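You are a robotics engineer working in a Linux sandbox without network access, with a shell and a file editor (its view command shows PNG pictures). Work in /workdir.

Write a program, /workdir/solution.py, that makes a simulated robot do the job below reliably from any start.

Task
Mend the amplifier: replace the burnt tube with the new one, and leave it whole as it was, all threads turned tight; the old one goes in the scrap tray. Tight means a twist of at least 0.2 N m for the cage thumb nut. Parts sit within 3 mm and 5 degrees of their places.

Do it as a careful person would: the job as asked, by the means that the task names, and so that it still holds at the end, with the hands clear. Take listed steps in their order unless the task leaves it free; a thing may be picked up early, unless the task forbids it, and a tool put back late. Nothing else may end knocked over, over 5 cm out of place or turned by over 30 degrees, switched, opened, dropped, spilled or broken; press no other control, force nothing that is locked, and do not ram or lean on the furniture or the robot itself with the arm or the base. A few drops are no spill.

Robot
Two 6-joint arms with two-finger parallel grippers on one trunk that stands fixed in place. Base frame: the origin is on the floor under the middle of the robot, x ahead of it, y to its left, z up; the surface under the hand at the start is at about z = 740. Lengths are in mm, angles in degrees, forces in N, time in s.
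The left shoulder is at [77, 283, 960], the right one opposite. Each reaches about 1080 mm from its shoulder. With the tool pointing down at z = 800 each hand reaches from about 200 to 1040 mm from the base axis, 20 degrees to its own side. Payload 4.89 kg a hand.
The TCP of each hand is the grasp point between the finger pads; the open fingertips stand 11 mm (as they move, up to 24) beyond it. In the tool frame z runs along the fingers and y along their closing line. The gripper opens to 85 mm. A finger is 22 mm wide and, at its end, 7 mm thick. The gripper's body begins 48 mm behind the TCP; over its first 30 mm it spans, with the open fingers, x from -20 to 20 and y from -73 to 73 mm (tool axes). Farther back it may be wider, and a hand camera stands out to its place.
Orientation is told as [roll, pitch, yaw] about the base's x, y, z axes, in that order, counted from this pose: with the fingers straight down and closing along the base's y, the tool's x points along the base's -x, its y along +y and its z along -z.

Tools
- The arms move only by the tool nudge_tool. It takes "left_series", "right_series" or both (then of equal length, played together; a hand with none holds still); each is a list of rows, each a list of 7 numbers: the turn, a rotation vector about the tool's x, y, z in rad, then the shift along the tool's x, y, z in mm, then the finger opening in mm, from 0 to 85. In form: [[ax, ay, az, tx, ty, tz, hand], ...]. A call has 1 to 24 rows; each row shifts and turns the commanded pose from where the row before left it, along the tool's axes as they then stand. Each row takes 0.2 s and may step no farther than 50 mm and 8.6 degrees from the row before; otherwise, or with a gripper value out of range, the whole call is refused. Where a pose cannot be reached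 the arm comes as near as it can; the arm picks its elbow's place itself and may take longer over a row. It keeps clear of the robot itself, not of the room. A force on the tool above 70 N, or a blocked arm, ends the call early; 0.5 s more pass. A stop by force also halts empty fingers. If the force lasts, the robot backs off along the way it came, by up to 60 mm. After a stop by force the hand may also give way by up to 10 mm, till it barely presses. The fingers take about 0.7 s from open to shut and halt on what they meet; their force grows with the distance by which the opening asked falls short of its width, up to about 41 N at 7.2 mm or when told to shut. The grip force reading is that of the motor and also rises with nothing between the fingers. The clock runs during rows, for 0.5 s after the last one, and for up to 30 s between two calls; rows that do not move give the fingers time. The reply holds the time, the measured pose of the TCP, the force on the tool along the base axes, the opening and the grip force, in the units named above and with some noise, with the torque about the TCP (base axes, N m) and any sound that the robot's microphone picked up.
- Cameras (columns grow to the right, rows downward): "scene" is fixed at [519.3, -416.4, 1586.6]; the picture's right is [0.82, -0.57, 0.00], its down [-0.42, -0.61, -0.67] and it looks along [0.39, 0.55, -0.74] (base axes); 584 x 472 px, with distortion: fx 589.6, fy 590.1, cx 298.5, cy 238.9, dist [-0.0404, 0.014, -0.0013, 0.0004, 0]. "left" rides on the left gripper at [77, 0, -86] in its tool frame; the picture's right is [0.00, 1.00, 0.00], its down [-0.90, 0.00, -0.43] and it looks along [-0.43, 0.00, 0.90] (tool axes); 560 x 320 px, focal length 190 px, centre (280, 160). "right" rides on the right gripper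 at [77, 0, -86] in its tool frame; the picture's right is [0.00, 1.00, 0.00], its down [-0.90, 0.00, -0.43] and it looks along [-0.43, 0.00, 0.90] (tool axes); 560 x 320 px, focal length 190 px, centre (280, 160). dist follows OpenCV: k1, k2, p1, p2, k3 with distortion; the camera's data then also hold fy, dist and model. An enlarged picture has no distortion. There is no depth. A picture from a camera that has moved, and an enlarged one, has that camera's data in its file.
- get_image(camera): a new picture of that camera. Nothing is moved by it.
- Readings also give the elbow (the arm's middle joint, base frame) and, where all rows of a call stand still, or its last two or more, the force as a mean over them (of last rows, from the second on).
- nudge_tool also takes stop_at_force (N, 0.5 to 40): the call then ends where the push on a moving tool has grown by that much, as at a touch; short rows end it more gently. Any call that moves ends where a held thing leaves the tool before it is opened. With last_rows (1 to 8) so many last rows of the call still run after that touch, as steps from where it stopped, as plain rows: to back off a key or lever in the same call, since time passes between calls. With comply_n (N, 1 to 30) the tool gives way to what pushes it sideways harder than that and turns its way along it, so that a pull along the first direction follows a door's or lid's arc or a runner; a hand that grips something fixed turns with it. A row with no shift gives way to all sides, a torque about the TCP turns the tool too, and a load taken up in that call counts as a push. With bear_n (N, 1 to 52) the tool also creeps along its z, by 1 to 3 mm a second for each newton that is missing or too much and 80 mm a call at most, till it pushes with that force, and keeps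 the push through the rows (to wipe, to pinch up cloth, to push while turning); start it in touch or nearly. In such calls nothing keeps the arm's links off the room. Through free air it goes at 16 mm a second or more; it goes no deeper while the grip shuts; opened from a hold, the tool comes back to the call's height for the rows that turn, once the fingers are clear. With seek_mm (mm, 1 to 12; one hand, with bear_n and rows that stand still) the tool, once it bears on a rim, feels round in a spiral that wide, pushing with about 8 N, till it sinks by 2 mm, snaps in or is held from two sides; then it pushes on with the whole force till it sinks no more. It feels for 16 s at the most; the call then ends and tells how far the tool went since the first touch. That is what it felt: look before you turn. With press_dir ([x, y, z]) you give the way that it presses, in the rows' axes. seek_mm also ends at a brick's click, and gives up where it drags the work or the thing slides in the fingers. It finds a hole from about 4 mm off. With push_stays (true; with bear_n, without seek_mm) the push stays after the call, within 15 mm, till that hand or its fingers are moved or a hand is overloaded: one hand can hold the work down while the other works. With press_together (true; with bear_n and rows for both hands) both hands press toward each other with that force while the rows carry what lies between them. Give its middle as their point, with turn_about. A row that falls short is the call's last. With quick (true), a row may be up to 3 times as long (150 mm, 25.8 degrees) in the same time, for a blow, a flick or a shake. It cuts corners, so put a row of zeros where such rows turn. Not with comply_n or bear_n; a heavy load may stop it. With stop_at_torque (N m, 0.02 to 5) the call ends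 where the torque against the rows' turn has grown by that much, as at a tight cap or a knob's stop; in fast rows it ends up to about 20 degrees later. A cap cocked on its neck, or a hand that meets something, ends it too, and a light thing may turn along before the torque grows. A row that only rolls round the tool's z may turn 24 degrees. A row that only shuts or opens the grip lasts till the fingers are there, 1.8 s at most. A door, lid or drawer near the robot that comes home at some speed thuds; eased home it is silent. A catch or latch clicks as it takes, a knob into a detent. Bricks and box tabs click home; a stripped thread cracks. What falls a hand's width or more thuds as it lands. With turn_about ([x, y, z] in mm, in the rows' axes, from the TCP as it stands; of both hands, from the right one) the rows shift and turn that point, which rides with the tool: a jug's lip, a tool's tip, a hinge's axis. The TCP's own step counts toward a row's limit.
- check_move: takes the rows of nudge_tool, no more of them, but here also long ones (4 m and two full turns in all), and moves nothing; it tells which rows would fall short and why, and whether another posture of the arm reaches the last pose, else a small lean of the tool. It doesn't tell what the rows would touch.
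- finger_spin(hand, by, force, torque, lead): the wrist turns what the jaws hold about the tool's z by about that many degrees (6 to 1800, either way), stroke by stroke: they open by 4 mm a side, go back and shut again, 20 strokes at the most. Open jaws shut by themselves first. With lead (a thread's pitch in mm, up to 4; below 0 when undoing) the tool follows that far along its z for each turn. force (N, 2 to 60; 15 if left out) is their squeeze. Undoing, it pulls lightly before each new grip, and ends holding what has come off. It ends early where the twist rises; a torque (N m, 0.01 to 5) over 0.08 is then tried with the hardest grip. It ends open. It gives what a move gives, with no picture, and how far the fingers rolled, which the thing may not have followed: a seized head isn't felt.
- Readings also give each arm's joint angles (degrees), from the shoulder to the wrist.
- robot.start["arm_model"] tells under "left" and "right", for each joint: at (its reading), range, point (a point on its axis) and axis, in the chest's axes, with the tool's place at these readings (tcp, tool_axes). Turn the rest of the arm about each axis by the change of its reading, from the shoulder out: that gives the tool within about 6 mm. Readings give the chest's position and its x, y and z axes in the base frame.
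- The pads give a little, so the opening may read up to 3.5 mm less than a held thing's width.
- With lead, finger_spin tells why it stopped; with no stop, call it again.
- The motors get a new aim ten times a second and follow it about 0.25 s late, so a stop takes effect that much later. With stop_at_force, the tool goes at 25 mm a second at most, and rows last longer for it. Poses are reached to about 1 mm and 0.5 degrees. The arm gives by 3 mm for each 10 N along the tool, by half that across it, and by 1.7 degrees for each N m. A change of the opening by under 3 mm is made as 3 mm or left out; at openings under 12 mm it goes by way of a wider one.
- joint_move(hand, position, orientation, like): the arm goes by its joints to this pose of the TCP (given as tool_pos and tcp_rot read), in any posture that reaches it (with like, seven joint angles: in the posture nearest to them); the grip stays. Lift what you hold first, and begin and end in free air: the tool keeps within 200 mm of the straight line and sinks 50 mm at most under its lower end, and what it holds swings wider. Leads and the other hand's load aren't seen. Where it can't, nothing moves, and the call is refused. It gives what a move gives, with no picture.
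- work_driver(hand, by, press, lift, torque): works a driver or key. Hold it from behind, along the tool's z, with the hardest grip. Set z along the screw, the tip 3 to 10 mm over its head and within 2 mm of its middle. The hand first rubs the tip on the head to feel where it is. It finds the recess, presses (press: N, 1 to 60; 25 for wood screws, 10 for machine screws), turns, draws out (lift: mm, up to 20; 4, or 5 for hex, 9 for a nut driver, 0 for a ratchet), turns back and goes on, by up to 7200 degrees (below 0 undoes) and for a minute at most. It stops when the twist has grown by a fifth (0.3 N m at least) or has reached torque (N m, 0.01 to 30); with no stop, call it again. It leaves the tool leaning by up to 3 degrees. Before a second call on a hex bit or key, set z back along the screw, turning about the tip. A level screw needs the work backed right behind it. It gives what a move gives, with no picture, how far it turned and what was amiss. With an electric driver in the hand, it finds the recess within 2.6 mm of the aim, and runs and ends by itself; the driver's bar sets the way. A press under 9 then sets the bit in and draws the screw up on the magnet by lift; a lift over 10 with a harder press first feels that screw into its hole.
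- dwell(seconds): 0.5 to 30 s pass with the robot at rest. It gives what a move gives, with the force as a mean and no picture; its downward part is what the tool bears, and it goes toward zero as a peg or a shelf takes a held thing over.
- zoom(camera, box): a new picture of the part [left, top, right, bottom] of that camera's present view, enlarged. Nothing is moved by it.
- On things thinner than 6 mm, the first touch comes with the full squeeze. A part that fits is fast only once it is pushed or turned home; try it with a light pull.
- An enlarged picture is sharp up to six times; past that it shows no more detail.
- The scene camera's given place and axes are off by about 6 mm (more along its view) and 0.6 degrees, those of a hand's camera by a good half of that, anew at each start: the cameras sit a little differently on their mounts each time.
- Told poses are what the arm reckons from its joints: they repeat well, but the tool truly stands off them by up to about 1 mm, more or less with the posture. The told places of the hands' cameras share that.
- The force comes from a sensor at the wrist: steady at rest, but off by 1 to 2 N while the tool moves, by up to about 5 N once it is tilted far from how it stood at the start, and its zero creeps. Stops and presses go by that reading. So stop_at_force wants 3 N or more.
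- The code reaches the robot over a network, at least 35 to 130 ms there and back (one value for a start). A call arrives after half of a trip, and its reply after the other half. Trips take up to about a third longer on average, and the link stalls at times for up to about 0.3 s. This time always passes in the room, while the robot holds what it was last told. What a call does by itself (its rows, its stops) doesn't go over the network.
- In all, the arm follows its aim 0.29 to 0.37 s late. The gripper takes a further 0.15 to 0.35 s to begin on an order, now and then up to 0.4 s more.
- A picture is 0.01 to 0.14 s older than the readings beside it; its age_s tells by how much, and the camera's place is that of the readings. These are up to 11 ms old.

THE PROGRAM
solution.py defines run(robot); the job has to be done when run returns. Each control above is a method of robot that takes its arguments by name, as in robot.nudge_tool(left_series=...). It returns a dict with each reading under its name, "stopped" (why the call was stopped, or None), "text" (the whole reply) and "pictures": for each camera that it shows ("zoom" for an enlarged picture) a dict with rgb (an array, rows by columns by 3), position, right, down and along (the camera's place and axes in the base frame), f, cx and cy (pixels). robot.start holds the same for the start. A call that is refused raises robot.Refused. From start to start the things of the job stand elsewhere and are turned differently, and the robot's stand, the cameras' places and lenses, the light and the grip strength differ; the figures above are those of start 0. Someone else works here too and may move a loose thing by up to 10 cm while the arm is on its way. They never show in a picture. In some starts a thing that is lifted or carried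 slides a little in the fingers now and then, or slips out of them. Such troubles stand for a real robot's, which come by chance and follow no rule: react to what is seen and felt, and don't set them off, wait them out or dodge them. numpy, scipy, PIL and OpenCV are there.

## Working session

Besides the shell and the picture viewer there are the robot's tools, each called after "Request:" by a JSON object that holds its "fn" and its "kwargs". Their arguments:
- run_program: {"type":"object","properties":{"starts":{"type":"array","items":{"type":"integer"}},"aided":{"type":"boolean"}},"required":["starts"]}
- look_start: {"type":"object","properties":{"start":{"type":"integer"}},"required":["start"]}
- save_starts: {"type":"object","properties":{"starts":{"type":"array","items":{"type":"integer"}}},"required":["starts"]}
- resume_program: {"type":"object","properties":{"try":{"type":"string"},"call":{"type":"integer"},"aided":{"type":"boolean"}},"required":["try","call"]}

Start 0 reads:
clock: 0.0
left_tool_pos: [608.3, 351.0, 1147.5]
left_tcp_rot: [0.0, -0.1, 0.0]
left_force: [0.0, 0.1, 0.2]
left_ft_torque: [-0.01, -0.01, 0.02]
left_width: 85.2
left_grasp_force: 0.1
left_joint angles: [-6.9, 5.9, 0.0, 83.1, 89.1, 90.0, -6.9]
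left_elbow: [104.0, 418.1, 1383.0]
right_tool_pos: [537.2, -161.1, 1137.3]
right_tcp_rot: [0.0, 0.0, 0.0]
right_force: [-0.1, -0.1, 0.1]
right_ft_torque: [0.01, -0.01, 0.0]
right_width: 85.2
right_grasp_force: 0.2
right_joint angles: [14.2, 4.6, 0.0, 86.0, 90.6, 90.0, 14.2]
right_elbow: [91.0, -404.9, 1384.0]
chest position: [-0.1, -0.1, 960.0]
chest axes: [[1.0, 0.0, 0.0], [0.0, 1.0, 0.0], [0.0, 0.0, 1.0]]
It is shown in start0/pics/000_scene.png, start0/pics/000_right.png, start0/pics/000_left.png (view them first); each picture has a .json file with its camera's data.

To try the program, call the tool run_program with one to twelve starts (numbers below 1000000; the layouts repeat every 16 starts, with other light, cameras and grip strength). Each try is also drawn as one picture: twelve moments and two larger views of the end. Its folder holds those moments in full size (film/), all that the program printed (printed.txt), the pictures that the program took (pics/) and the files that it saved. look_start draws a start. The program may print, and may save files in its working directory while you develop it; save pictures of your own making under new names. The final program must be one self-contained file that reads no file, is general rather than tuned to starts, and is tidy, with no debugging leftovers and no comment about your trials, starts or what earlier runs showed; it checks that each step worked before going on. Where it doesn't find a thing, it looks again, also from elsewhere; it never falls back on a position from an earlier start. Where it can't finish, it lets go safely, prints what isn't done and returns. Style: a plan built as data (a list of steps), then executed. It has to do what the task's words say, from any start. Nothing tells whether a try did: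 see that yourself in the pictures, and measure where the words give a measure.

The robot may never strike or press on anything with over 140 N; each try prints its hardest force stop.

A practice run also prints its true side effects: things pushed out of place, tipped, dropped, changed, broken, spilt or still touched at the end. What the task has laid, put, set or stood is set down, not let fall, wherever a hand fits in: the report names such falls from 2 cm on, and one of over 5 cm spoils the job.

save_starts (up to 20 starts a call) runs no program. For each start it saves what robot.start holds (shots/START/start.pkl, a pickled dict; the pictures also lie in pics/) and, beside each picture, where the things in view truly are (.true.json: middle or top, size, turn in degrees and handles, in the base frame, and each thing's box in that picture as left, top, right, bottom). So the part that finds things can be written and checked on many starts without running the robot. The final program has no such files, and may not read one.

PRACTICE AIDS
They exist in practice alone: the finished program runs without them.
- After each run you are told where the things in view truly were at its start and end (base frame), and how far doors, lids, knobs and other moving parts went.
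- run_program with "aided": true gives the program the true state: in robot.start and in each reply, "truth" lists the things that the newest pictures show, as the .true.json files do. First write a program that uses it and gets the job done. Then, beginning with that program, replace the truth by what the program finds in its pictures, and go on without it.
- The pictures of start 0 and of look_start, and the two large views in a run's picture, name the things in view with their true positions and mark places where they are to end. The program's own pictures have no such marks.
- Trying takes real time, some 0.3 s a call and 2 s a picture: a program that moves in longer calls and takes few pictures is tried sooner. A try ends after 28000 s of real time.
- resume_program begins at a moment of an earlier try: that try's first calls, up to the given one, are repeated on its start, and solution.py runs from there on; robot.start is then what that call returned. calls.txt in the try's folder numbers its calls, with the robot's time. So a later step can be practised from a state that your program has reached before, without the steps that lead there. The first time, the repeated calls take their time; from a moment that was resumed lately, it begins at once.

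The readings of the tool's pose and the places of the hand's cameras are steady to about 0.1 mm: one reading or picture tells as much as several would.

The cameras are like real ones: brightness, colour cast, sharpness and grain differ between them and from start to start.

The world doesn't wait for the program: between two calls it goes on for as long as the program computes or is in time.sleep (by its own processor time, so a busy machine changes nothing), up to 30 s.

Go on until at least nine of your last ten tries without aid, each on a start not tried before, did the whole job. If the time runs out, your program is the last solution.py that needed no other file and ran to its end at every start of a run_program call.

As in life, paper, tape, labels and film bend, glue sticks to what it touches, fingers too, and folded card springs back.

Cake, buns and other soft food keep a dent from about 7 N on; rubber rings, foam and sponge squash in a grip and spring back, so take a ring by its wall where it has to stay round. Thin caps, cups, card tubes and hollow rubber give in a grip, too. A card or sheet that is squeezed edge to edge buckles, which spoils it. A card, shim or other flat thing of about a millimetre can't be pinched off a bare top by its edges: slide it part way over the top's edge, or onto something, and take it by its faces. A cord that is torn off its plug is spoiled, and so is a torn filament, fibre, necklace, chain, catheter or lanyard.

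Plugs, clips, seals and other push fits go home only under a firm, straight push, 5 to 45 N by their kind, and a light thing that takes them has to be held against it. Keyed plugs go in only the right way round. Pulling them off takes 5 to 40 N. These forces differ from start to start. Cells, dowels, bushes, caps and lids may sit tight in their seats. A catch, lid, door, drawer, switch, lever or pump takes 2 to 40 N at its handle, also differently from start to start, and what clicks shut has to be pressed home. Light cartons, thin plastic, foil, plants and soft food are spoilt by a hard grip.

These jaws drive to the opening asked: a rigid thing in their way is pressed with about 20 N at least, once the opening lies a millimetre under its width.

```bash
cd /workdir; ls -laR . | head -50; cat start0/pics/*.json; nproc; free -g; python3 -c "import cv2, scipy, numpy; print(cv2.__version__, scipy.__version__, numpy.__version__)"; pip list 2>/dev/null
```

```text
.:
total 16
drwxr-xr-x  4 agent agent 4096 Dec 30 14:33 .
drwxr-xr-x 22 root  root  4096 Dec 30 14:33 ..
drwxr-xr-x  2 agent agent 4096 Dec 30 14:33 pics
drwxr-xr-x  3 agent agent 4096 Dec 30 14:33 start0

./pics:
total 8
drwxr-xr-x 2 agent agent 4096 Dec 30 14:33 .
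drwxr-xr-x 4 agent agent 4096 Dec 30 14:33 ..

./start0:
total 12
drwxr-xr-x 3 agent agent 4096 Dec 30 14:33 .
drwxr-xr-x 4 agent agent 4096 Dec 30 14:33 ..
drwxr-xr-x 2 agent agent 4096 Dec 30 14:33 pics

./start0/pics:
total 956
drwxr-xr-x 2 agent agent   4096 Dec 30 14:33 .
drwxr-xr-x 3 agent agent   4096 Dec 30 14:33 ..
-rw-r--r-- 1 agent agent    193 Jan  1  1970 000_left.json
-rw-r--r-- 1 agent agent 233295 Jan  1  1970 000_left.png
-rw-r--r-- 1 agent agent    196 Jan  1  1970 000_right.json
-rw-r--r-- 1 agent agent 267007 Jan  1  1970 000_right.png
-rw-r--r-- 1 agent agent    275 Jan  1  1970 000_scene.json
-rw-r--r-- 1 agent agent 451937 Jan  1  1970 000_scene.png
{"position": [531.6, 350.8, 1233.7], "right": [-0.001, 1.0, -0.0022], "down": [0.9025, 0.0017, 0.4307], "along": [0.4307, -0.0016, -0.9025], "f": 189.9, "cx": 280.0, "cy": 160.0, "age_s": 0.09}{"position": [460.1, -161.5, 1223.1], "right": [-0.0005, 1.0, -0.0019], "down": [0.9028, 0.0012, 0.4302], "along": [0.4302, -0.0015, -0.9028], "f": 189.9, "cx": 280.0, "cy": 160.0, "age_s": 0.096}{"position": [519.3, -416.4, 1586.6], "right": [0.8188, -0.5741, 0.0], "down": [-0.4249, -0.6059, -0.6725], "along": [0.3861, 0.5507, -0.7401], "f": 589.6, "cx": 298.5, "cy": 238.9, "fy": 590.1, "dist": [-0.0404, 0.014, -0.0013, 0.0004, 0], "model": "radial", "age_s": 0.109}2
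               total        used        free      shared  buff/cache   available
Mem:               3           0           3           0           0           3
Swap:              0           0           0
4.12.0 1.16.1 2.3.5
```

View /workdir/start0/pics/000_scene.png

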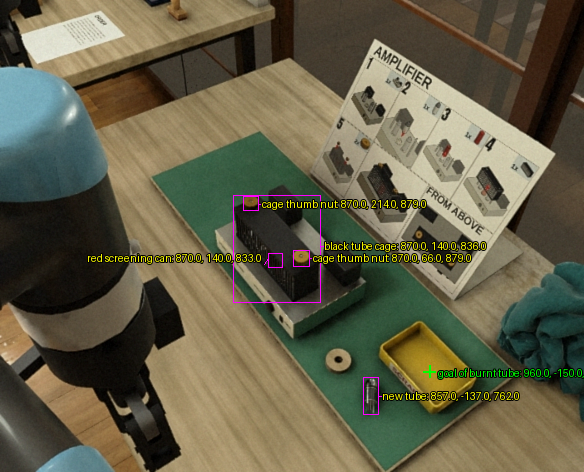

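View /workdir/start0/pics/000_right.png

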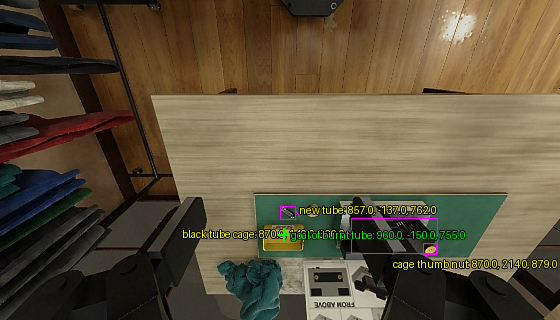

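View /workdir/start0/pics/000_left.png

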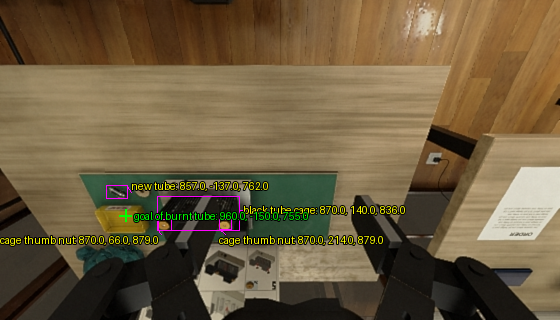

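Request:
{"fn": "save_starts", "kwargs": {"starts": [0,1,2,3,4,5,6,7,8,9,10,11,12,13,14,15]}}

```text
shots/0: start.pkl, pics/000_scene.true.json, pics/000_right.true.json, pics/000_left.true.json
shots/1: start.pkl, pics/000_scene.true.json, pics/000_right.true.json, pics/000_left.true.json
shots/2: start.pkl, pics/000_scene.true.json, pics/000_right.true.json, pics/000_left.true.json
shots/3: start.pkl, pics/000_scene.true.json, pics/000_right.true.json, pics/000_left.true.json
shots/4: start.pkl, pics/000_scene.true.json, pics/000_right.true.json, pics/000_left.true.json
shots/5: start.pkl, pics/000_scene.true.json, pics/000_right.true.json, pics/000_left.true.json
shots/6: start.pkl, pics/000_scene.true.json, pics/000_right.true.json, pics/000_left.true.json
shots/7: start.pkl, pics/000_scene.true.json, pics/000_right.true.json, pics/000_left.true.json
shots/8: start.pkl, pics/000_scene.true.json, pics/000_right.true.json, pics/000_left.true.json
shots/9: start.pkl, pics/000_scene.true.json, pics/000_right.true.json, pics/000_left.true.json
shots/10: start.pkl, pics/000_scene.true.json, pics/000_right.true.json, pics/000_left.true.json
shots/11: start.pkl, pics/000_scene.true.json, pics/000_right.true.json, pics/000_left.true.json
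shots/12: start.pkl, pics/000_scene.true.json, pics/000_right.true.json, pics/000_left.true.json
shots/13: start.pkl, pics/000_scene.true.json, pics/000_right.true.json, pics/000_left.true.json
shots/14: start.pkl, pics/000_scene.true.json, pics/000_right.true.json, pics/000_left.true.json
shots/15: start.pkl, pics/000_scene.true.json, pics/000_right.true.json, pics/000_left.true.json
```

```bash
cd /workdir; cat > solution.py <<'E'
import numpy as np, pickle
from PIL import Image
def run(robot):
    s = robot.start
    print({k:(v if k not in('pictures',) else list(v)) for k,v in s.items()})
    for i,b in enumerate([[300,30,570,300],[340,30,460,130],[420,70,560,230],[310,110,450,230],[390,170,510,300],[200,170,380,345],[310,310,490,430]]):
        r = robot.zoom(camera='scene', box=b)
        print({k:(v if k!='rgb' else v.shape) for k,v in r['pictures']['zoom'].items()})
        print(r['text'])
E
```

```text
(no output)
```

Request:
{"fn": "run_program", "kwargs": {"starts": [0], "aided": true}}

```text
start 0: the program ran to its end; ended at 1 s after 7 calls; force stops 0; side effects: none; picture: runs/002_start0/film.png
truly, at the start (base frame, mm): black tube cage middle [870.0, 140.0, 836.0], turned -90.0 degrees; new tube middle [857.0, -137.0, 762.0], turned -41.0 degrees; red screening can middle [870.0, 140.0, 833.0], turned -90.0 degrees; cage thumb nut middle [870.0, 214.0, 879.0], turned -90.0 degrees; cage thumb nut middle [870.0, 66.0, 879.0], turned -90.0 degrees; amp scrap top [960.0, -150.0, 755.0], turned -90.0 degrees
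truly, at the end (base frame, mm): black tube cage middle [870.0, 140.0, 836.0], turned -90.0 degrees; new tube middle [857.0, -137.0, 762.0], turned -41.0 degrees; red screening can middle [870.0, 140.0, 833.0], turned -90.0 degrees; cage thumb nut middle [870.0, 214.0, 879.0], turned -90.0 degrees; cage thumb nut middle [870.0, 66.0, 879.0], turned -90.0 degrees; amp scrap top [960.0, -150.0, 755.0], turned -90.0 degrees
1, -185.5, 419.3], [537.0, -161.0, 319.3]], 'axis': [[0.0, 0.0, 1.0], [-0.2455, 0.9694, 0.0], [0.0, 0.0, 0.0], [-0.2455, 0.9694, 0.0], [0.2455, -0.9694, 0.0], [-0.9694, -0.2455, -0.0002], [0.0002, 0.0, -1.0]], 'slides': [False, False, False, False, False, False, False], 'tcp': [537.1, -161.0, 177.3], 'tool_axes': [[-1.0, 0.0, -0.0002], [0.0, 1.0, 0.0], [0.0002, 0.0, -1.0]]}}}
{'position': array([ 519.3, -416.4, 1586.6]), 'right': array([ 0.8188, -0.5741,  0.    ]), 'down': array([-0.4249, -0.6059, -0.6725]), 'along': array([ 0.3861,  0.5507, -0.7401]), 'f': 1027.5, 'cx': 53.5, 'cy': 367.2, 'age_s': 0.092, 'rgb': (475, 584, 3)}
1.74 times; it has an f, cx and cy of its own
{'position': array([ 519.3, -416.4, 1586.6]), 'right': array([ 0.8188, -0.5741,  0.    ]), 'down': array([-0.4249, -0.6059, -0.6725]), 'along': array([ 0.3861,  0.5507, -0.7401]), 'f': 2769.9, 'cx': -187.5, 'cy': 986.2, 'age_s': 0.119, 'rgb': (475, 584, 3)}
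4.70 times; it has an f, cx and cy of its own
{'position': array([ 519.3, -416.4, 1586.6]), 'right': array([ 0.8188, -0.5741,  0.    ]), 'down': array([-0.4249, -0.6059, -0.6725]), 'along': array([ 0.3861,  0.5507, -0.7401]), 'f': 1735.2, 'cx': -275.4, 'cy': 500.6, 'age_s': 0.1, 'rgb': (475, 584, 3)}
2.94 times; it has an f, cx and cy of its own
{'position': array([ 519.3, -416.4, 1586.6]), 'right': array([ 0.8188, -0.5741,  0.    ]), 'down': array([-0.4249, -0.6059, -0.6725]), 'along': array([ 0.3861,  0.5507, -0.7401]), 'f': 2327.2, 'cx': -30.8, 'cy': 509.8, 'age_s': 0.103, 'rgb': (475, 584, 3)}
3.95 times; it has an f, cx and cy of its own
{'position': array([ 519.3, -416.4, 1586.6]), 'right': array([ 0.8188, -0.5741,  0.    ]), 'down': array([-0.4249, -0.6059, -0.6725]), 'along': array([ 0.3861,  0.5507, -0.7401]), 'f': 2145.2, 'cx': -261.5, 'cy': 251.2, 'age_s': 0.107, 'rgb': (475, 584, 3)}
3.64 times; it has an f, cx and cy of its own
{'position': array([ 519.3, -416.4, 1586.6]), 'right': array([ 0.8188, -0.5741,  0.    ]), 'down': array([-0.4249, -0.6059, -0.6725]), 'along': array([ 0.3861,  0.5507, -0.7401]), 'f': 1597.7, 'cx': 315.2, 'cy': 186.6, 'age_s': 0.11, 'rgb': (475, 584, 3)}
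2.71 times; it has an f, cx and cy of its own
{'position': array([ 519.3, -416.4, 1586.6]), 'right': array([ 0.8188, -0.5741,  0.    ]), 'down': array([-0.4249, -0.6059, -0.6725]), 'along': array([ 0.3861,  0.5507, -0.7401]), 'f': 1896.0, 'cx': -37.2, 'cy': -187.1, 'age_s': 0.091, 'rgb': (475, 584, 3)}
3.22 times; it has an f, cx and cy of its own
```

```bash
cd /workdir; ls -R runs/002_start0; cat runs/002_start0/printed.txt | head -c 5000; cat shots/0/pics/000_scene.true.json; ls shots/0/pics
```

```text
runs/002_start0:
calls.txt
film
film.png
pics
printed.txt
solution.py

runs/002_start0/film:
00_0s.png
01_0s.png
02_0s.png
03_0s.png
04_0s.png
05_0s.png
06_1s.png
07_1s.png
08_1s.png
09_1s.png
10_1s.png
11_1s.png

runs/002_start0/pics:
000_left.json
000_left.png
000_right.json
000_right.png
000_scene.json
000_scene.png
001_zoom.json
001_zoom.png
002_zoom.json
002_zoom.png
003_zoom.json
003_zoom.png
004_zoom.json
004_zoom.png
005_zoom.json
005_zoom.png
006_zoom.json
006_zoom.png
007_zoom.json
007_zoom.png
{'stopped': None, 'text': 'clock: 0.0\nleft_tool_pos: [608.3, 351.0, 1147.5]\nleft_tcp_rot: [0.0, -0.1, 0.0]\nleft_force: [0.0, 0.1, 0.2]\nleft_ft_torque: [-0.01, -0.01, 0.02]\nleft_width: 85.2\nleft_grasp_force: 0.1\nleft_joint angles: [-6.9, 5.9, 0.0, 83.1, 89.1, 90.0, -6.9]\nleft_elbow: [104.0, 418.1, 1383.0]\nright_tool_pos: [537.2, -161.1, 1137.3]\nright_tcp_rot: [0.0, 0.0, 0.0]\nright_force: [-0.1, -0.1, 0.1]\nright_ft_torque: [0.01, -0.01, 0.0]\nright_width: 85.2\nright_grasp_force: 0.2\nright_joint angles: [14.2, 4.6, 0.0, 86.0, 90.6, 90.0, 14.2]\nright_elbow: [91.0, -404.9, 1384.0]\nchest position: [-0.1, -0.1, 960.0]\nchest axes: [[1.0, 0.0, 0.0], [0.0, 1.0, 0.0], [0.0, 0.0, 1.0]]', 'clock': 0.0, 'left_tool_pos': [608.3, 351.0, 1147.5], 'left_tcp_rot': [0.0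, -0.1, 0.0], 'left_force': [0.0, 0.1, 0.2], 'left_ft_torque': [-0.01, -0.01, 0.02], 'left_width': 85.2, 'left_grasp_force': 0.1, 'left_joint angles': [-6.9, 5.9, 0.0, 83.1, 89.1, 90.0, -6.9], 'left_elbow': [104.0, 418.1, 1383.0], 'right_tool_pos': [537.2, -161.1, 1137.3], 'right_tcp_rot': [0.0, 0.0, 0.0], 'right_force': [-0.1, -0.1, 0.1], 'right_ft_torque': [0.01, -0.01, 0.0], 'right_width': 85.2, 'right_grasp_force': 0.2, 'right_joint angles': [14.2, 4.6, 0.0, 86.0, 90.6, 90.0, 14.2], 'right_elbow': [91.0, -404.9, 1384.0], 'chest position': [-0.1, -0.1, 960.0], 'chest axes': [[1.0, 0.0, 0.0], [0.0, 1.0, 0.0], [0.0, 0.0, 1.0]], 'truth': [{'name': 'black tube cage', 'centre': [870.0, 140.0, 836.0], 'size': [180.0, 52.0, 73.0], 'yaw': -90.0, 'tilt': 0, 'foot_top_z': [800.0, 873.0]}, {'name': 'new tube', 'centre': [857.0, -137.0, 762.0], 'size': [22.0, 22.0, 53.0], 'yaw': -41.0, 'tilt': 90, 'foot_top_z': [751.0, 773.0]}, {'name': 'red screening can', 'centre': [870.0, 140.0, 833.0], 'size': [30.0, 28.0, 62.0], 'yaw': -90.0, 'tilt': 0, 'foot_top_z': [802.0, 864.0]}, {'name': 'cage thumb nut', 'centre': [870.0, 214.0, 879.0], 'size': [26.0, 26.0, 13.0], 'yaw': -90.0, 'tilt': 0, 'foot_top_z': [873.0, 886.0]}, {'name': 'cage thumb nut', 'centre': [870.0, 66.0, 879.0], 'size': [26.0, 26.0, 13.0], 'yaw': -90.0, 'tilt': 0, 'foot_top_z': [873.0, 886.0]}, {'name': 'amp scrap', 'top': [960.0, -150.0, 755.0], 'size': [124.0, 84.0], 'yaw': -90.0}], 'pictures': ['scene', 'right', 'left'], 'arm_model': {'left': {'at': [-6.89, 5.94, 0.01, 83.08, 89.06, 89.97, -6.87], 'range': [[-170.0, 170.0], [-95.0, 112.0], [0.0, 0.0], [2.0, 164.0], [-66.0, 273.0], [-170.0, 170.0], [-175.0, 175.0]], 'point': [[60.0, 420.0, 0.0], [76.6, 283.0, 0.0], [76.6, 283.0, 0.0], [104.5, 418.3, 422.7], [493.6, 465.3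, 429.5], [508.8, 339.3, 429.5], [608.2, 351.2, 329.6]], 'axis': [[0.0, 0.0, -1.0], [-0.12, 0.9928, 0.0], [0.0, 0.0, 0.0], [-0.12, 0.9928, 0.0], [0.12, -0.9928, 0.0], [0.9928, 0.12, 0.0009], [-0.001, 0.0005, 1.0]], 'slides': [False, False, False, False, False, False, False], 'tcp': [608.3, 351.1, 187.5], 'tool_axes': [[-1.0, -0.0004, -0.001], [-0.0004, 1.0, -0.0005], [0.001, -0.0005, -1.0]]}, 'right': {'at': [14.21, 4.59, 0.0, 86.04, 90.65, 90.0, 14.21], 'range': [[-170.0, 170.0], [-95.0, 112.0], [0.0, 0.0], [2.0, 164.0], [-66.0, 273.0], [-170.0, 170.0], [-175.0, 175.0]], 'point': [[60.0, -420.0, 0.0], [26.1, -286.2, 0.0], [26.1, -286.2, 0.0], [91.3, -404.9, 423.6], [471.2, -308.6, 419.3], [440.1, -185.5, 419.3], [537.0, -161.0, 319.3]], 'axis': [[0.0, 0.0, 1.0], [-0.2455, 0.9694, 0.0], [0.0, 0.0, 0.0], [-0.2455, 0.9694, 0.0], [0.2455, -0.9694, 0.0], [-0.9694, -0.2455, -0.0002], [0.0002, 0.0, -1.0]], 'slides': [False, False, False, False, False, False, False], 'tcp': [537.1, -161.0, 177.3], 'tool_axes': [[-1.0, 0.0, -0.0002], [0.0, 1.0, 0.0], [0.0002, 0.0, -1.0]]}}}
{'position': array([ 519.3, -416.4, 1586.6]), 'right': array([ 0.8188, -0.5741,  0.    ]), 'down': array([-0.4249, -0.6059, -0.6725]), 'along': array([ 0.3861,  0.5507, -0.7401]), 'f': 1027.5, 'cx': 53.5, 'cy': 367.2, 'age_s': 0.092, 'rgb': (475, 584, 3)}
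1.74 times; it has an f, cx and cy of its own
{'position': array([ 519.3, -416.4, 1586.6]), 'right': array([ 0.8188, -0.5741,  0.    ]), 'down': array([-0.4249, -0.6059, -0.6725]), 'along': array([ 0.3861,  0.5507, -0.7401]), 'f': 2769.9, 'cx': -187.5, 'cy': 986.2, 'age_s': 0.119, 'rgb': (475, 584, 3)}
4.70 times; it has an f, cx and cy of its own
{'position': array([ 519.3, -416.4, 1586.6]), 'right': array([ 0.8188, -0.5741,  0.    ]), 'down': array([-0.4249, -0.6059, -0.6725]), 'along': array([ 0.3861,  0.5507, -0.7401]), 'f': 1735.2, 'cx': -275.4, 'cy': 500.6, 'age_s': 0.1, 'rgb': (475, 584, 3)}
2.94 times; it has an f, cx and cy of its own
{'position': array([ 519.3, -416.4, 1586.6]), 'right': array([ 0.8188, -0.5741,  0.    ]), 'down': array([-0.4249, -0.6059, -0.6725]), 'along': array([ 0.3861,  0.5507, -0.7401]), 'f': 2327.2, 'cx': -30.8, 'cy': 509.8, 'age_s': 0.103, 'rgb': (475, 584, 3)}
3.95 times; it has an f, cx and cy of its own
{'position': array([ 519.3, -416.4, 1586.6]), 'right': array([ 0.8188, -0.5741,  0.    ]), 'down': array([-0.4249, -0.6059, -0{"time_s": 0.0, "things": [{"name": "black tube cage", "centre": [870.0, 140.0, 836.0], "size": [180.0, 52.0, 73.0], "yaw": -90.0, "tilt": 0, "foot_top_z": [800.0, 873.0], "box": [233, 195, 320, 302]}, {"name": "new tube", "centre": [857.0, -137.0, 762.0], "size": [22.0, 22.0, 53.0], "yaw": -41.0, "tilt": 90, "foot_top_z": [751.0, 773.0], "box": [363, 377, 378, 414]}, {"name": "red screening can", "centre": [870.0, 140.0, 833.0], "size": [30.0, 28.0, 62.0], "yaw": -90.0, "tilt": 0, "foot_top_z": [802.0, 864.0], "box": [268, 253, 282, 267]}, {"name": "cage thumb nut", "centre": [870.0, 214.0, 879.0], "size": [26.0, 26.0, 13.0], "yaw": -90.0, "tilt": 0, "foot_top_z": [873.0, 886.0], "box": [243, 196, 258, 210]},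 {"name": "cage thumb nut", "centre": [870.0, 66.0, 879.0], "size": [26.0, 26.0, 13.0], "yaw": -90.0, "tilt": 0, "foot_top_z": [873.0, 886.0], "box": [293, 250, 309, 266]}, {"name": "amp scrap", "top": [960.0, -150.0, 755.0], "size": [124.0, 84.0], "yaw": -90.0}]}000_left.json
000_left.png
000_left.true.json
000_right.json
000_right.png
000_right.true.json
000_scene.json
000_scene.png
000_scene.true.json
```

View /workdir/runs/002_start0/pics/001_zoom.png

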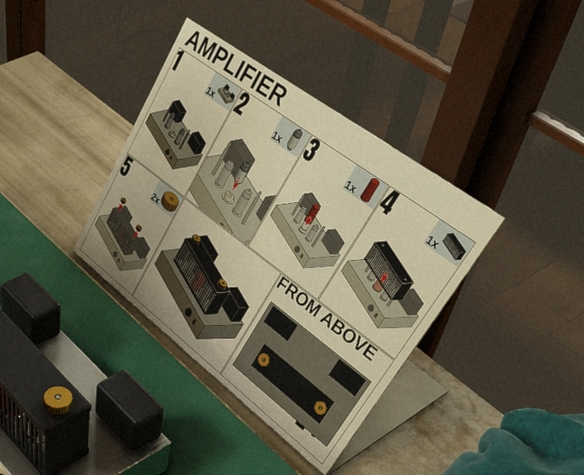

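View /workdir/runs/002_start0/pics/002_zoom.png

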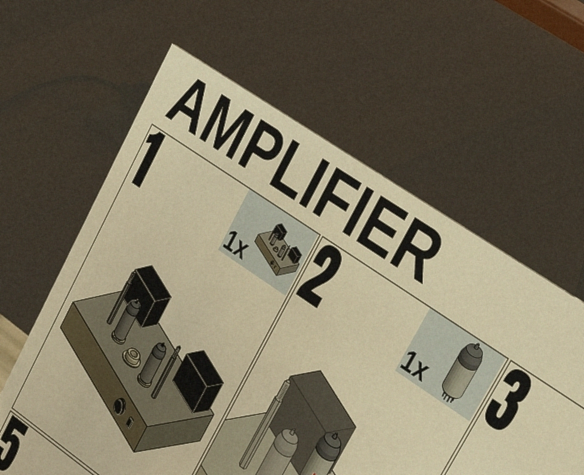

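View /workdir/runs/002_start0/pics/003_zoom.png

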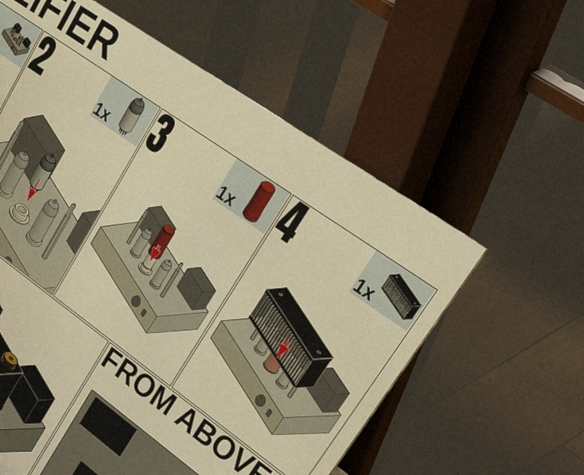

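View /workdir/runs/002_start0/pics/004_zoom.png

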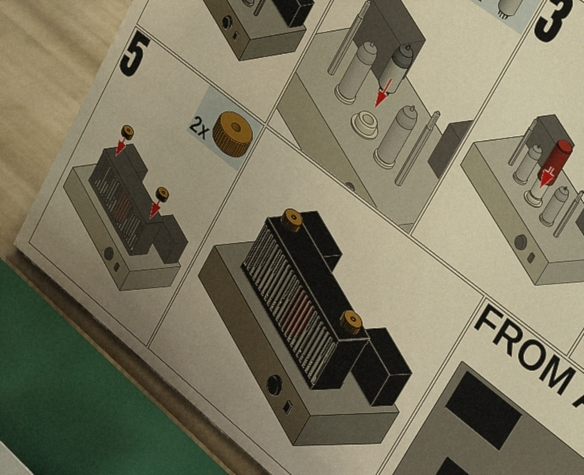

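View /workdir/runs/002_start0/pics/006_zoom.png

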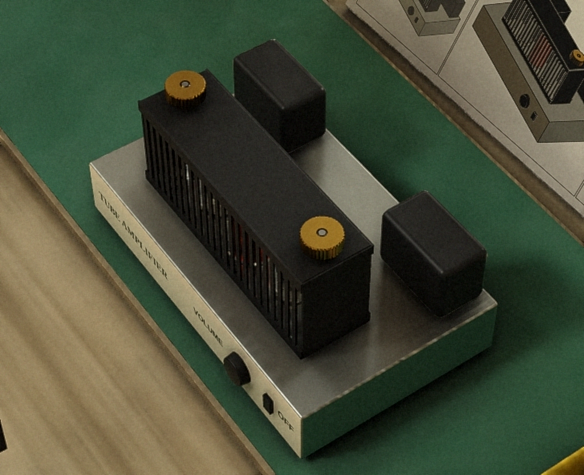

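View /workdir/runs/002_start0/pics/007_zoom.png

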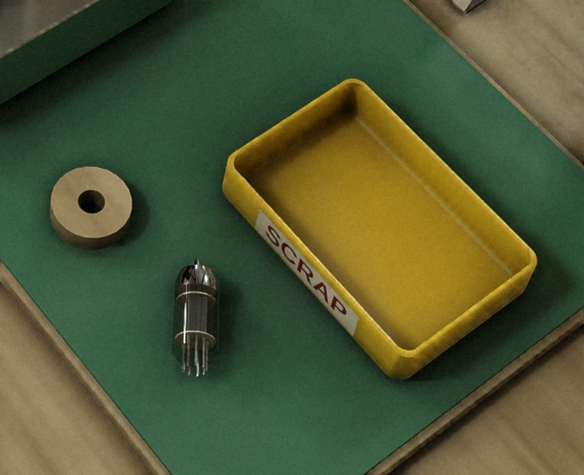

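```bash
cd /workdir; python3 - <<'E'
import json,pickle,numpy as np
from PIL import Image
ims=[]
for s in range(16):
    st=pickle.load(open(f'shots/{s}/start.pkl','rb'))
    T={}
    print('---',s, st['left_tool_pos'],st['right_tool_pos'],st['chest position'], st['pictures']['scene']['position'], st['pictures']['scene']['along'],st['pictures']['scene']['rgb'].shape, st['pictures']['scene']['f'], st['pictures']['left']['f'], st['pictures']['right']['f'])
    seen=set()
    for c in ['scene','left','right']:
        for t in json.load(open(f'shots/{s}/pics/000_{c}.true.json'))['things']:
            k=(t['name'],tuple(t.get('centre',t.get('top'))))
            if k in seen: continue
            seen.add(k)
            print('  ',t['name'],t.get('centre',t.get('top')),t['size'],t['yaw'],t.get('tilt'),t.get('foot_top_z'))
    ims.append(Image.fromarray(st['pictures']['scene']['rgb']).resize((584,472)))
for k in range(2):
    M=Image.new('RGB',(584*4,472*2))
    for i in range(8): M.paste(ims[k*8+i],((i%4)*584,(i//4)*472))
    M.save(f'pics/all{k}.png')
E
```

```text
--- 0 [608.3, 351.0, 1147.5] [537.2, -161.1, 1137.3] [-0.1, -0.1, 960.0] [ 519.3 -416.4 1586.6] [ 0.3861  0.5507 -0.7401] (472, 584, 3) 589.6 189.9 189.9
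   black tube cage [870.0, 140.0, 836.0] [180.0, 52.0, 73.0] -90.0 0 [800.0, 873.0]
   new tube [857.0, -137.0, 762.0] [22.0, 22.0, 53.0] -41.0 90 [751.0, 773.0]
   red screening can [870.0, 140.0, 833.0] [30.0, 28.0, 62.0] -90.0 0 [802.0, 864.0]
   cage thumb nut [870.0, 214.0, 879.0] [26.0, 26.0, 13.0] -90.0 0 [873.0, 886.0]
   cage thumb nut [870.0, 66.0, 879.0] [26.0, 26.0, 13.0] -90.0 0 [873.0, 886.0]
   amp scrap [960.0, -150.0, 755.0] [124.0, 84.0] -90.0 None None
--- 1 [485.1, 280.5, 1117.8] [534.1, -169.9, 1104.8] [0.0, 0.0, 960.0] [ 538.5 -560.  1544.6] [ 0.3065  0.6796 -0.6665] (472, 584, 3) 581.1 189.9 189.9
   black tube cage [870.0, 140.0, 836.0] [180.0, 52.0, 73.0] -90.0 0 [800.0, 873.0]
   new tube [877.0, -113.0, 762.0] [22.0, 22.0, 53.0] 26.0 90 [751.0, 773.0]
   red screening can [870.0, 140.0, 833.0] [30.0, 28.0, 62.0] -90.0 0 [802.0, 864.0]
   cage thumb nut [870.0, 214.0, 879.0] [26.0, 26.0, 13.0] -90.0 0 [873.0, 886.0]
   cage thumb nut [870.0, 66.0, 879.0] [26.0, 26.0, 13.0] -90.0 0 [873.0, 886.0]
   amp scrap [960.0, -150.0, 755.0] [124.0, 84.0] -90.0 None None
--- 2 [698.1, 286.6, 1044.1] [541.3, -145.8, 1077.9] [0.1, -0.1, 960.0] [ 504.2 -336.3 1625.7] [ 0.3736  0.4813 -0.793 ] (472, 584, 3) 582.6 189.9 189.9
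   black tube cage [870.0, 140.0, 836.0] [180.0, 52.0, 73.0] -90.0 0 [800.0, 873.0]
   new tube [861.0, -121.0, 762.0] [22.0, 22.0, 53.0] 38.0 90 [751.0, 773.0]
   red screening can [870.0, 140.0, 833.0] [30.0, 28.0, 62.0] -90.0 0 [802.0, 864.0]
   cage thumb nut [870.0, 214.0, 879.0] [26.0, 26.0, 13.0] -90.0 0 [873.0, 886.0]
   cage thumb nut [870.0, 66.0, 879.0] [26.0, 26.0, 13.0] -90.0 0 [873.0, 886.0]
   amp scrap [960.0, -150.0, 755.0] [124.0, 84.0] -90.0 None None
   amplifier chassis [895.0, 140.0, 818.0] [250.0, 150.0, 135.0] -90.0 0 [751.0, 886.0]
   amplifier repair board [940.0, 140.0, 751.0] [760.0, 280.0, 23.0] -90.0 0 [740.0, 763.0]
--- 3 [558.8, 374.3, 1083.0] [624.1, -103.5, 1047.0] [0.1, -0.0, 959.9] [ 522.3 -441.7 1522.3] [ 0.3485  0.6483 -0.6769] (472, 584, 3) 559.7 189.9 189.9
   black tube cage [870.0, 190.0, 836.0] [180.0, 52.0, 73.0] -90.0 0 [800.0, 873.0]
   new tube [829.0, 29.0, 762.0] [22.0, 22.0, 53.0] -16.0 90 [751.0, 773.0]
   red screening can [870.0, 190.0, 833.0] [30.0, 28.0, 62.0] -90.0 0 [802.0, 864.0]
   cage thumb nut [870.0, 264.0, 879.0] [26.0, 26.0, 13.0] -90.0 0 [873.0, 886.0]
   cage thumb nut [870.0, 116.0, 879.0] [26.0, 26.0, 13.0] -90.0 0 [873.0, 886.0]
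   amp scrap [960.0, -100.0, 755.0] [124.0, 84.0] -90.0 None None
   scrap tray [960.0, -100.0, 765.0] [130.0, 90.0, 28.0] -90.0 0 [751.0, 779.0]
--- 4 [558.0, 269.3, 1141.7] [517.7, -214.6, 1120.8] [-0.1, 0.1, 959.9] [ 508.9 -366.4 1663.4] [ 0.3436  0.519  -0.7827] (472, 584, 3) 618.1 189.9 189.9
   black tube cage [870.0, 140.0, 836.0] [180.0, 52.0, 73.0] -90.0 0 [800.0, 873.0]
   new tube [808.0, -19.0, 762.0] [22.0, 22.0, 53.0] 80.0 91 [748.0, 775.0]
   red screening can [870.0, 140.0, 833.0] [30.0, 28.0, 62.0] -90.0 0 [802.0, 864.0]
   cage thumb nut [870.0, 214.0, 879.0] [26.0, 26.0, 13.0] -90.0 0 [873.0, 886.0]
   cage thumb nut [870.0, 66.0, 879.0] [26.0, 26.0, 13.0] -90.0 0 [873.0, 886.0]
   amp scrap [951.0, -81.0, 755.0] [124.0, 84.0] -75.0 None None
--- 5 [589.6, 291.4, 1076.3] [537.3, -159.3, 1146.5] [0.1, -0.3, 960.3] [ 346.9 -696.2 1797.5] [ 0.4521  0.5723 -0.6842] (472, 584, 3) 618.1 189.9 189.9
   black tube cage [870.0, 140.0, 836.0] [180.0, 52.0, 73.0] -90.0 0 [800.0, 873.0]
   new tube [881.0, -18.0, 762.0] [22.0, 22.0, 53.0] 11.0 90 [751.0, 773.0]
   red screening can [870.0, 140.0, 833.0] [30.0, 28.0, 62.0] -90.0 0 [802.0, 864.0]
   cage thumb nut [870.0, 214.0, 879.0] [26.0, 26.0, 13.0] -90.0 0 [873.0, 886.0]
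   cage thumb nut [870.0, 66.0, 879.0] [26.0, 26.0, 13.0] -90.0 0 [873.0, 886.0]
   amp scrap [960.0, -150.0, 755.0] [124.0, 84.0] -90.0 None None
--- 6 [557.7, 370.2, 1044.4] [598.9, -161.5, 1049.0] [-0.1, 0.0, 960.0] [ 609.8  643.9 1556.6] [ 0.2802 -0.6023 -0.7475] (472, 584, 3) 567.8 189.9 189.9
   black tube cage [870.0, 140.0, 836.0] [180.0, 52.0, 73.0] -90.0 0 [800.0, 873.0]
   new tube [835.0, -17.0, 762.0] [22.0, 22.0, 53.0] -33.0 90 [751.0, 773.0]
   red screening can [870.0, 140.0, 833.0] [30.0, 28.0, 62.0] -90.0 0 [802.0, 864.0]
   cage thumb nut [870.0, 214.0, 879.0] [26.0, 26.0, 13.0] -90.0 0 [873.0, 886.0]
   cage thumb nut [870.0, 66.0, 879.0] [26.0, 26.0, 13.0] -90.0 0 [873.0, 886.0]
   amp scrap [960.0, -150.0, 755.0] [124.0, 84.0] -90.0 None None
--- 7 [645.1, 419.5, 1118.8] [543.5, -137.0, 1056.4] [-0.1, -0.2, 959.9] [ 528.6 -511.9 1447.6] [ 0.3848  0.6838 -0.62  ] (472, 584, 3) 538.0 189.9 189.9
   black tube cage [870.0, 140.0, 836.0] [180.0, 52.0, 73.0] -90.0 0 [800.0, 873.0]
   new tube [783.0, -3.0, 751.0] [22.0, 22.0, 53.0] -92.0 90 [740.0, 762.0]
   red screening can [870.0, 140.0, 833.0] [30.0, 28.0, 62.0] -90.0 0 [802.0, 864.0]
   cage thumb nut [870.0, 214.0, 879.0] [26.0, 26.0, 13.0] -90.0 0 [873.0, 886.0]
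   cage thumb nut [870.0, 66.0, 879.0] [26.0, 26.0, 13.0] -90.0 0 [873.0, 886.0]
   amp scrap [960.0, -150.0, 755.0] [124.0, 84.0] -90.0 None None
--- 8 [631.8, 286.2, 1124.1] [542.1, -142.1, 1102.6] [-0.1, -0.0, 960.0] [ 472.9  997.7 1654. ] [ 0.3581 -0.7304 -0.5817] (472, 584, 3) 618.1 189.9 189.9
   black tube cage [870.0, 140.0, 836.0] [180.0, 52.0, 73.0] -90.0 0 [800.0, 873.0]
   new tube [887.0, -112.0, 762.0] [22.0, 22.0, 53.0] -55.0 90 [751.0, 773.0]
   red screening can [870.0, 140.0, 833.0] [30.0, 28.0, 62.0] -90.0 0 [802.0, 864.0]
   cage thumb nut [870.0, 214.0, 879.0] [26.0, 26.0, 13.0] -90.0 0 [873.0, 886.0]
   cage thumb nut [870.0, 66.0, 879.0] [26.0, 26.0, 13.0] -90.0 0 [873.0, 886.0]
   amp scrap [960.0, -150.0, 755.0] [124.0, 84.0] -90.0 None None
--- 9 [643.1, 300.3, 1080.1] [618.8, -164.5, 1061.8] [0.1, -0.1, 960.0] [ 644.1 -587.4 1388.3] [ 0.2573  0.7902 -0.5562] (472, 584, 3) 540.8 189.9 189.9
   black tube cage [870.0, 140.0, 836.0] [180.0, 52.0, 73.0] -90.0 0 [800.0, 873.0]
   new tube [849.0, -121.0, 762.0] [22.0, 22.0, 53.0] -64.0 90 [751.0, 773.0]
   red screening can [870.0, 140.0, 833.0] [30.0, 28.0, 62.0] -90.0 0 [802.0, 864.0]
   cage thumb nut [870.0, 214.0, 879.0] [26.0, 26.0, 13.0] -90.0 0 [873.0, 886.0]
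   cage thumb nut [870.0, 66.0, 879.0] [26.0, 26.0, 13.0] -90.0 0 [873.0, 886.0]
   amp scrap [932.0, -85.0, 755.0] [124.0, 84.0] -84.0 None None
   amplifier chassis [895.0, 140.0, 818.0] [250.0, 150.0, 135.0] -90.0 0 [751.0, 886.0]
   scrap tray [932.0, -85.0, 765.0] [130.0, 90.0, 28.0] -84.0 0 [751.0, 779.0]
--- 10 [540.7, 269.8, 1148.7] [571.3, -180.6, 1086.8] [-0.2, 0.1, 960.0] [ 316.4  869.1 1726.5] [ 0.49   -0.6164 -0.6164] (472, 584, 3) 618.1 189.9 189.9
   black tube cage [870.0, 140.0, 836.0] [180.0, 52.0, 73.0] -90.0 0 [800.0, 873.0]
   new tube [819.0, -34.0, 762.0] [22.0, 22.0, 53.0] -10.0 90 [751.0, 773.0]
   red screening can [870.0, 140.0, 833.0] [30.0, 28.0, 62.0] -90.0 0 [802.0, 864.0]
   cage thumb nut [870.0, 214.0, 879.0] [26.0, 26.0, 13.0] -90.0 0 [873.0, 886.0]
   cage thumb nut [870.0, 66.0, 879.0] [26.0, 26.0, 13.0] -90.0 0 [873.0, 886.0]
   amp scrap [960.0, -150.0, 755.0] [124.0, 84.0] -90.0 None None
--- 11 [578.2, 244.8, 1078.7] [601.3, -248.8, 1044.7] [-0.3, 0.0, 960.0] [ 489.7 -394.5 1617.5] [ 0.3827  0.535  -0.7532] (472, 584, 3) 615.3 189.9 189.9
   black tube cage [870.0, 140.0, 836.0] [180.0, 52.0, 73.0] -90.0 0 [800.0, 873.0]
   new tube [883.0, -85.0, 762.0] [22.0, 22.0, 53.0] 109.0 90 [751.0, 773.0]
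   red screening can [870.0, 140.0, 833.0] [30.0, 28.0, 62.0] -90.0 0 [802.0, 864.0]
   cage thumb nut [870.0, 214.0, 879.0] [26.0, 26.0, 13.0] -90.0 0 [873.0, 886.0]
   cage thumb nut [870.0, 66.0, 879.0] [26.0, 26.0, 13.0] -90.0 0 [873.0, 886.0]
   amp scrap [960.0, -150.0, 755.0] [124.0, 84.0] -90.0 None None
   amplifier chassis [895.0, 140.0, 818.0] [250.0, 150.0, 135.0] -90.0 0 [751.0, 886.0]
--- 12 [499.9, 254.2, 1091.3] [572.4, -233.4, 1062.0] [-0.1, 0.1, 959.9] [ 414.6  668.7 1397.9] [ 0.5623 -0.6537 -0.5065] (472, 584, 3) 618.1 189.9 189.9
   black tube cage [870.0, 140.0, 836.0] [180.0, 52.0, 73.0] -90.0 0 [800.0, 873.0]
   new tube [744.0, -60.0, 751.0] [22.0, 22.0, 53.0] -11.0 90 [737.0, 765.0]
   red screening can [870.0, 140.0, 833.0] [30.0, 28.0, 62.0] -90.0 0 [802.0, 864.0]
   cage thumb nut [870.0, 214.0, 879.0] [26.0, 26.0, 13.0] -90.0 0 [873.0, 886.0]
   cage thumb nut [870.0, 66.0, 879.0] [26.0, 26.0, 13.0] -90.0 0 [873.0, 886.0]
   amp scrap [933.0, -105.0, 755.0] [124.0, 84.0] 82.0 None None
--- 13 [463.0, 316.1, 1138.7] [545.1, -131.3, 1055.8] [0.0, -0.1, 959.8] [ 622.5  822.8 1383.4] [ 0.1548 -0.846  -0.5103] (472, 584, 3) 481.1 189.9 189.9
   black tube cage [870.0, 140.0, 836.0] [180.0, 52.0, 73.0] -90.0 0 [800.0, 873.0]
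   new tube [775.0, 32.0, 751.0] [22.0, 22.0, 53.0] -97.0 90 [740.0, 762.0]
   red screening can [870.0, 140.0, 833.0] [30.0, 28.0, 62.0] -90.0 0 [802.0, 864.0]
   cage thumb nut [870.0, 214.0, 879.0] [26.0, 26.0, 13.0] -90.0 0 [873.0, 886.0]
   cage thumb nut [870.0, 66.0, 879.0] [26.0, 26.0, 13.0] -90.0 0 [873.0, 886.0]
   amp scrap [960.0, -150.0, 755.0] [124.0, 84.0] -90.0 None None
--- 14 [555.1, 314.7, 1103.6] [551.9, -97.1, 1057.7] [-0.2, -0.1, 959.9] [ 423.   533.4 1607.1] [ 0.5706 -0.3367 -0.749 ] (472, 584, 3) 618.1 189.9 189.9
   black tube cage [870.0, 240.0, 836.0] [180.0, 52.0, 73.0] -90.0 0 [800.0, 873.0]
   new tube [862.0, 73.0, 761.0] [22.0, 22.0, 53.0] 61.0 90 [748.0, 775.0]
   red screening can [870.0, 240.0, 833.0] [30.0, 28.0, 62.0] -90.0 0 [802.0, 864.0]
   cage thumb nut [870.0, 314.0, 879.0] [26.0, 26.0, 13.0] -90.0 0 [873.0, 886.0]
   cage thumb nut [870.0, 166.0, 879.0] [26.0, 26.0, 13.0] -90.0 0 [873.0, 886.0]
   amp scrap [960.0, -50.0, 755.0] [124.0, 84.0] -90.0 None None
--- 15 [524.8, 310.3, 1096.7] [537.9, -155.3, 1053.1] [-0.2, -0.0, 960.0] [ 474.4 -333.5 1664.8] [ 0.3977  0.4686 -0.7888] (472, 584, 3) 618.1 189.9 189.9
   black tube cage [870.0, 140.0, 836.0] [180.0, 52.0, 73.0] -90.0 0 [800.0, 873.0]
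   new tube [815.0, -21.0, 762.0] [22.0, 22.0, 53.0] 16.0 90 [751.0, 773.0]
   red screening can [870.0, 140.0, 833.0] [30.0, 28.0, 62.0] -90.0 0 [802.0, 864.0]
   cage thumb nut [870.0, 214.0, 879.0] [26.0, 26.0, 13.0] -90.0 0 [873.0, 886.0]
   cage thumb nut [870.0, 66.0, 879.0] [26.0, 26.0, 13.0] -90.0 0 [873.0, 886.0]
   amp scrap [960.0, -150.0, 755.0] [124.0, 84.0] -90.0 None None
```

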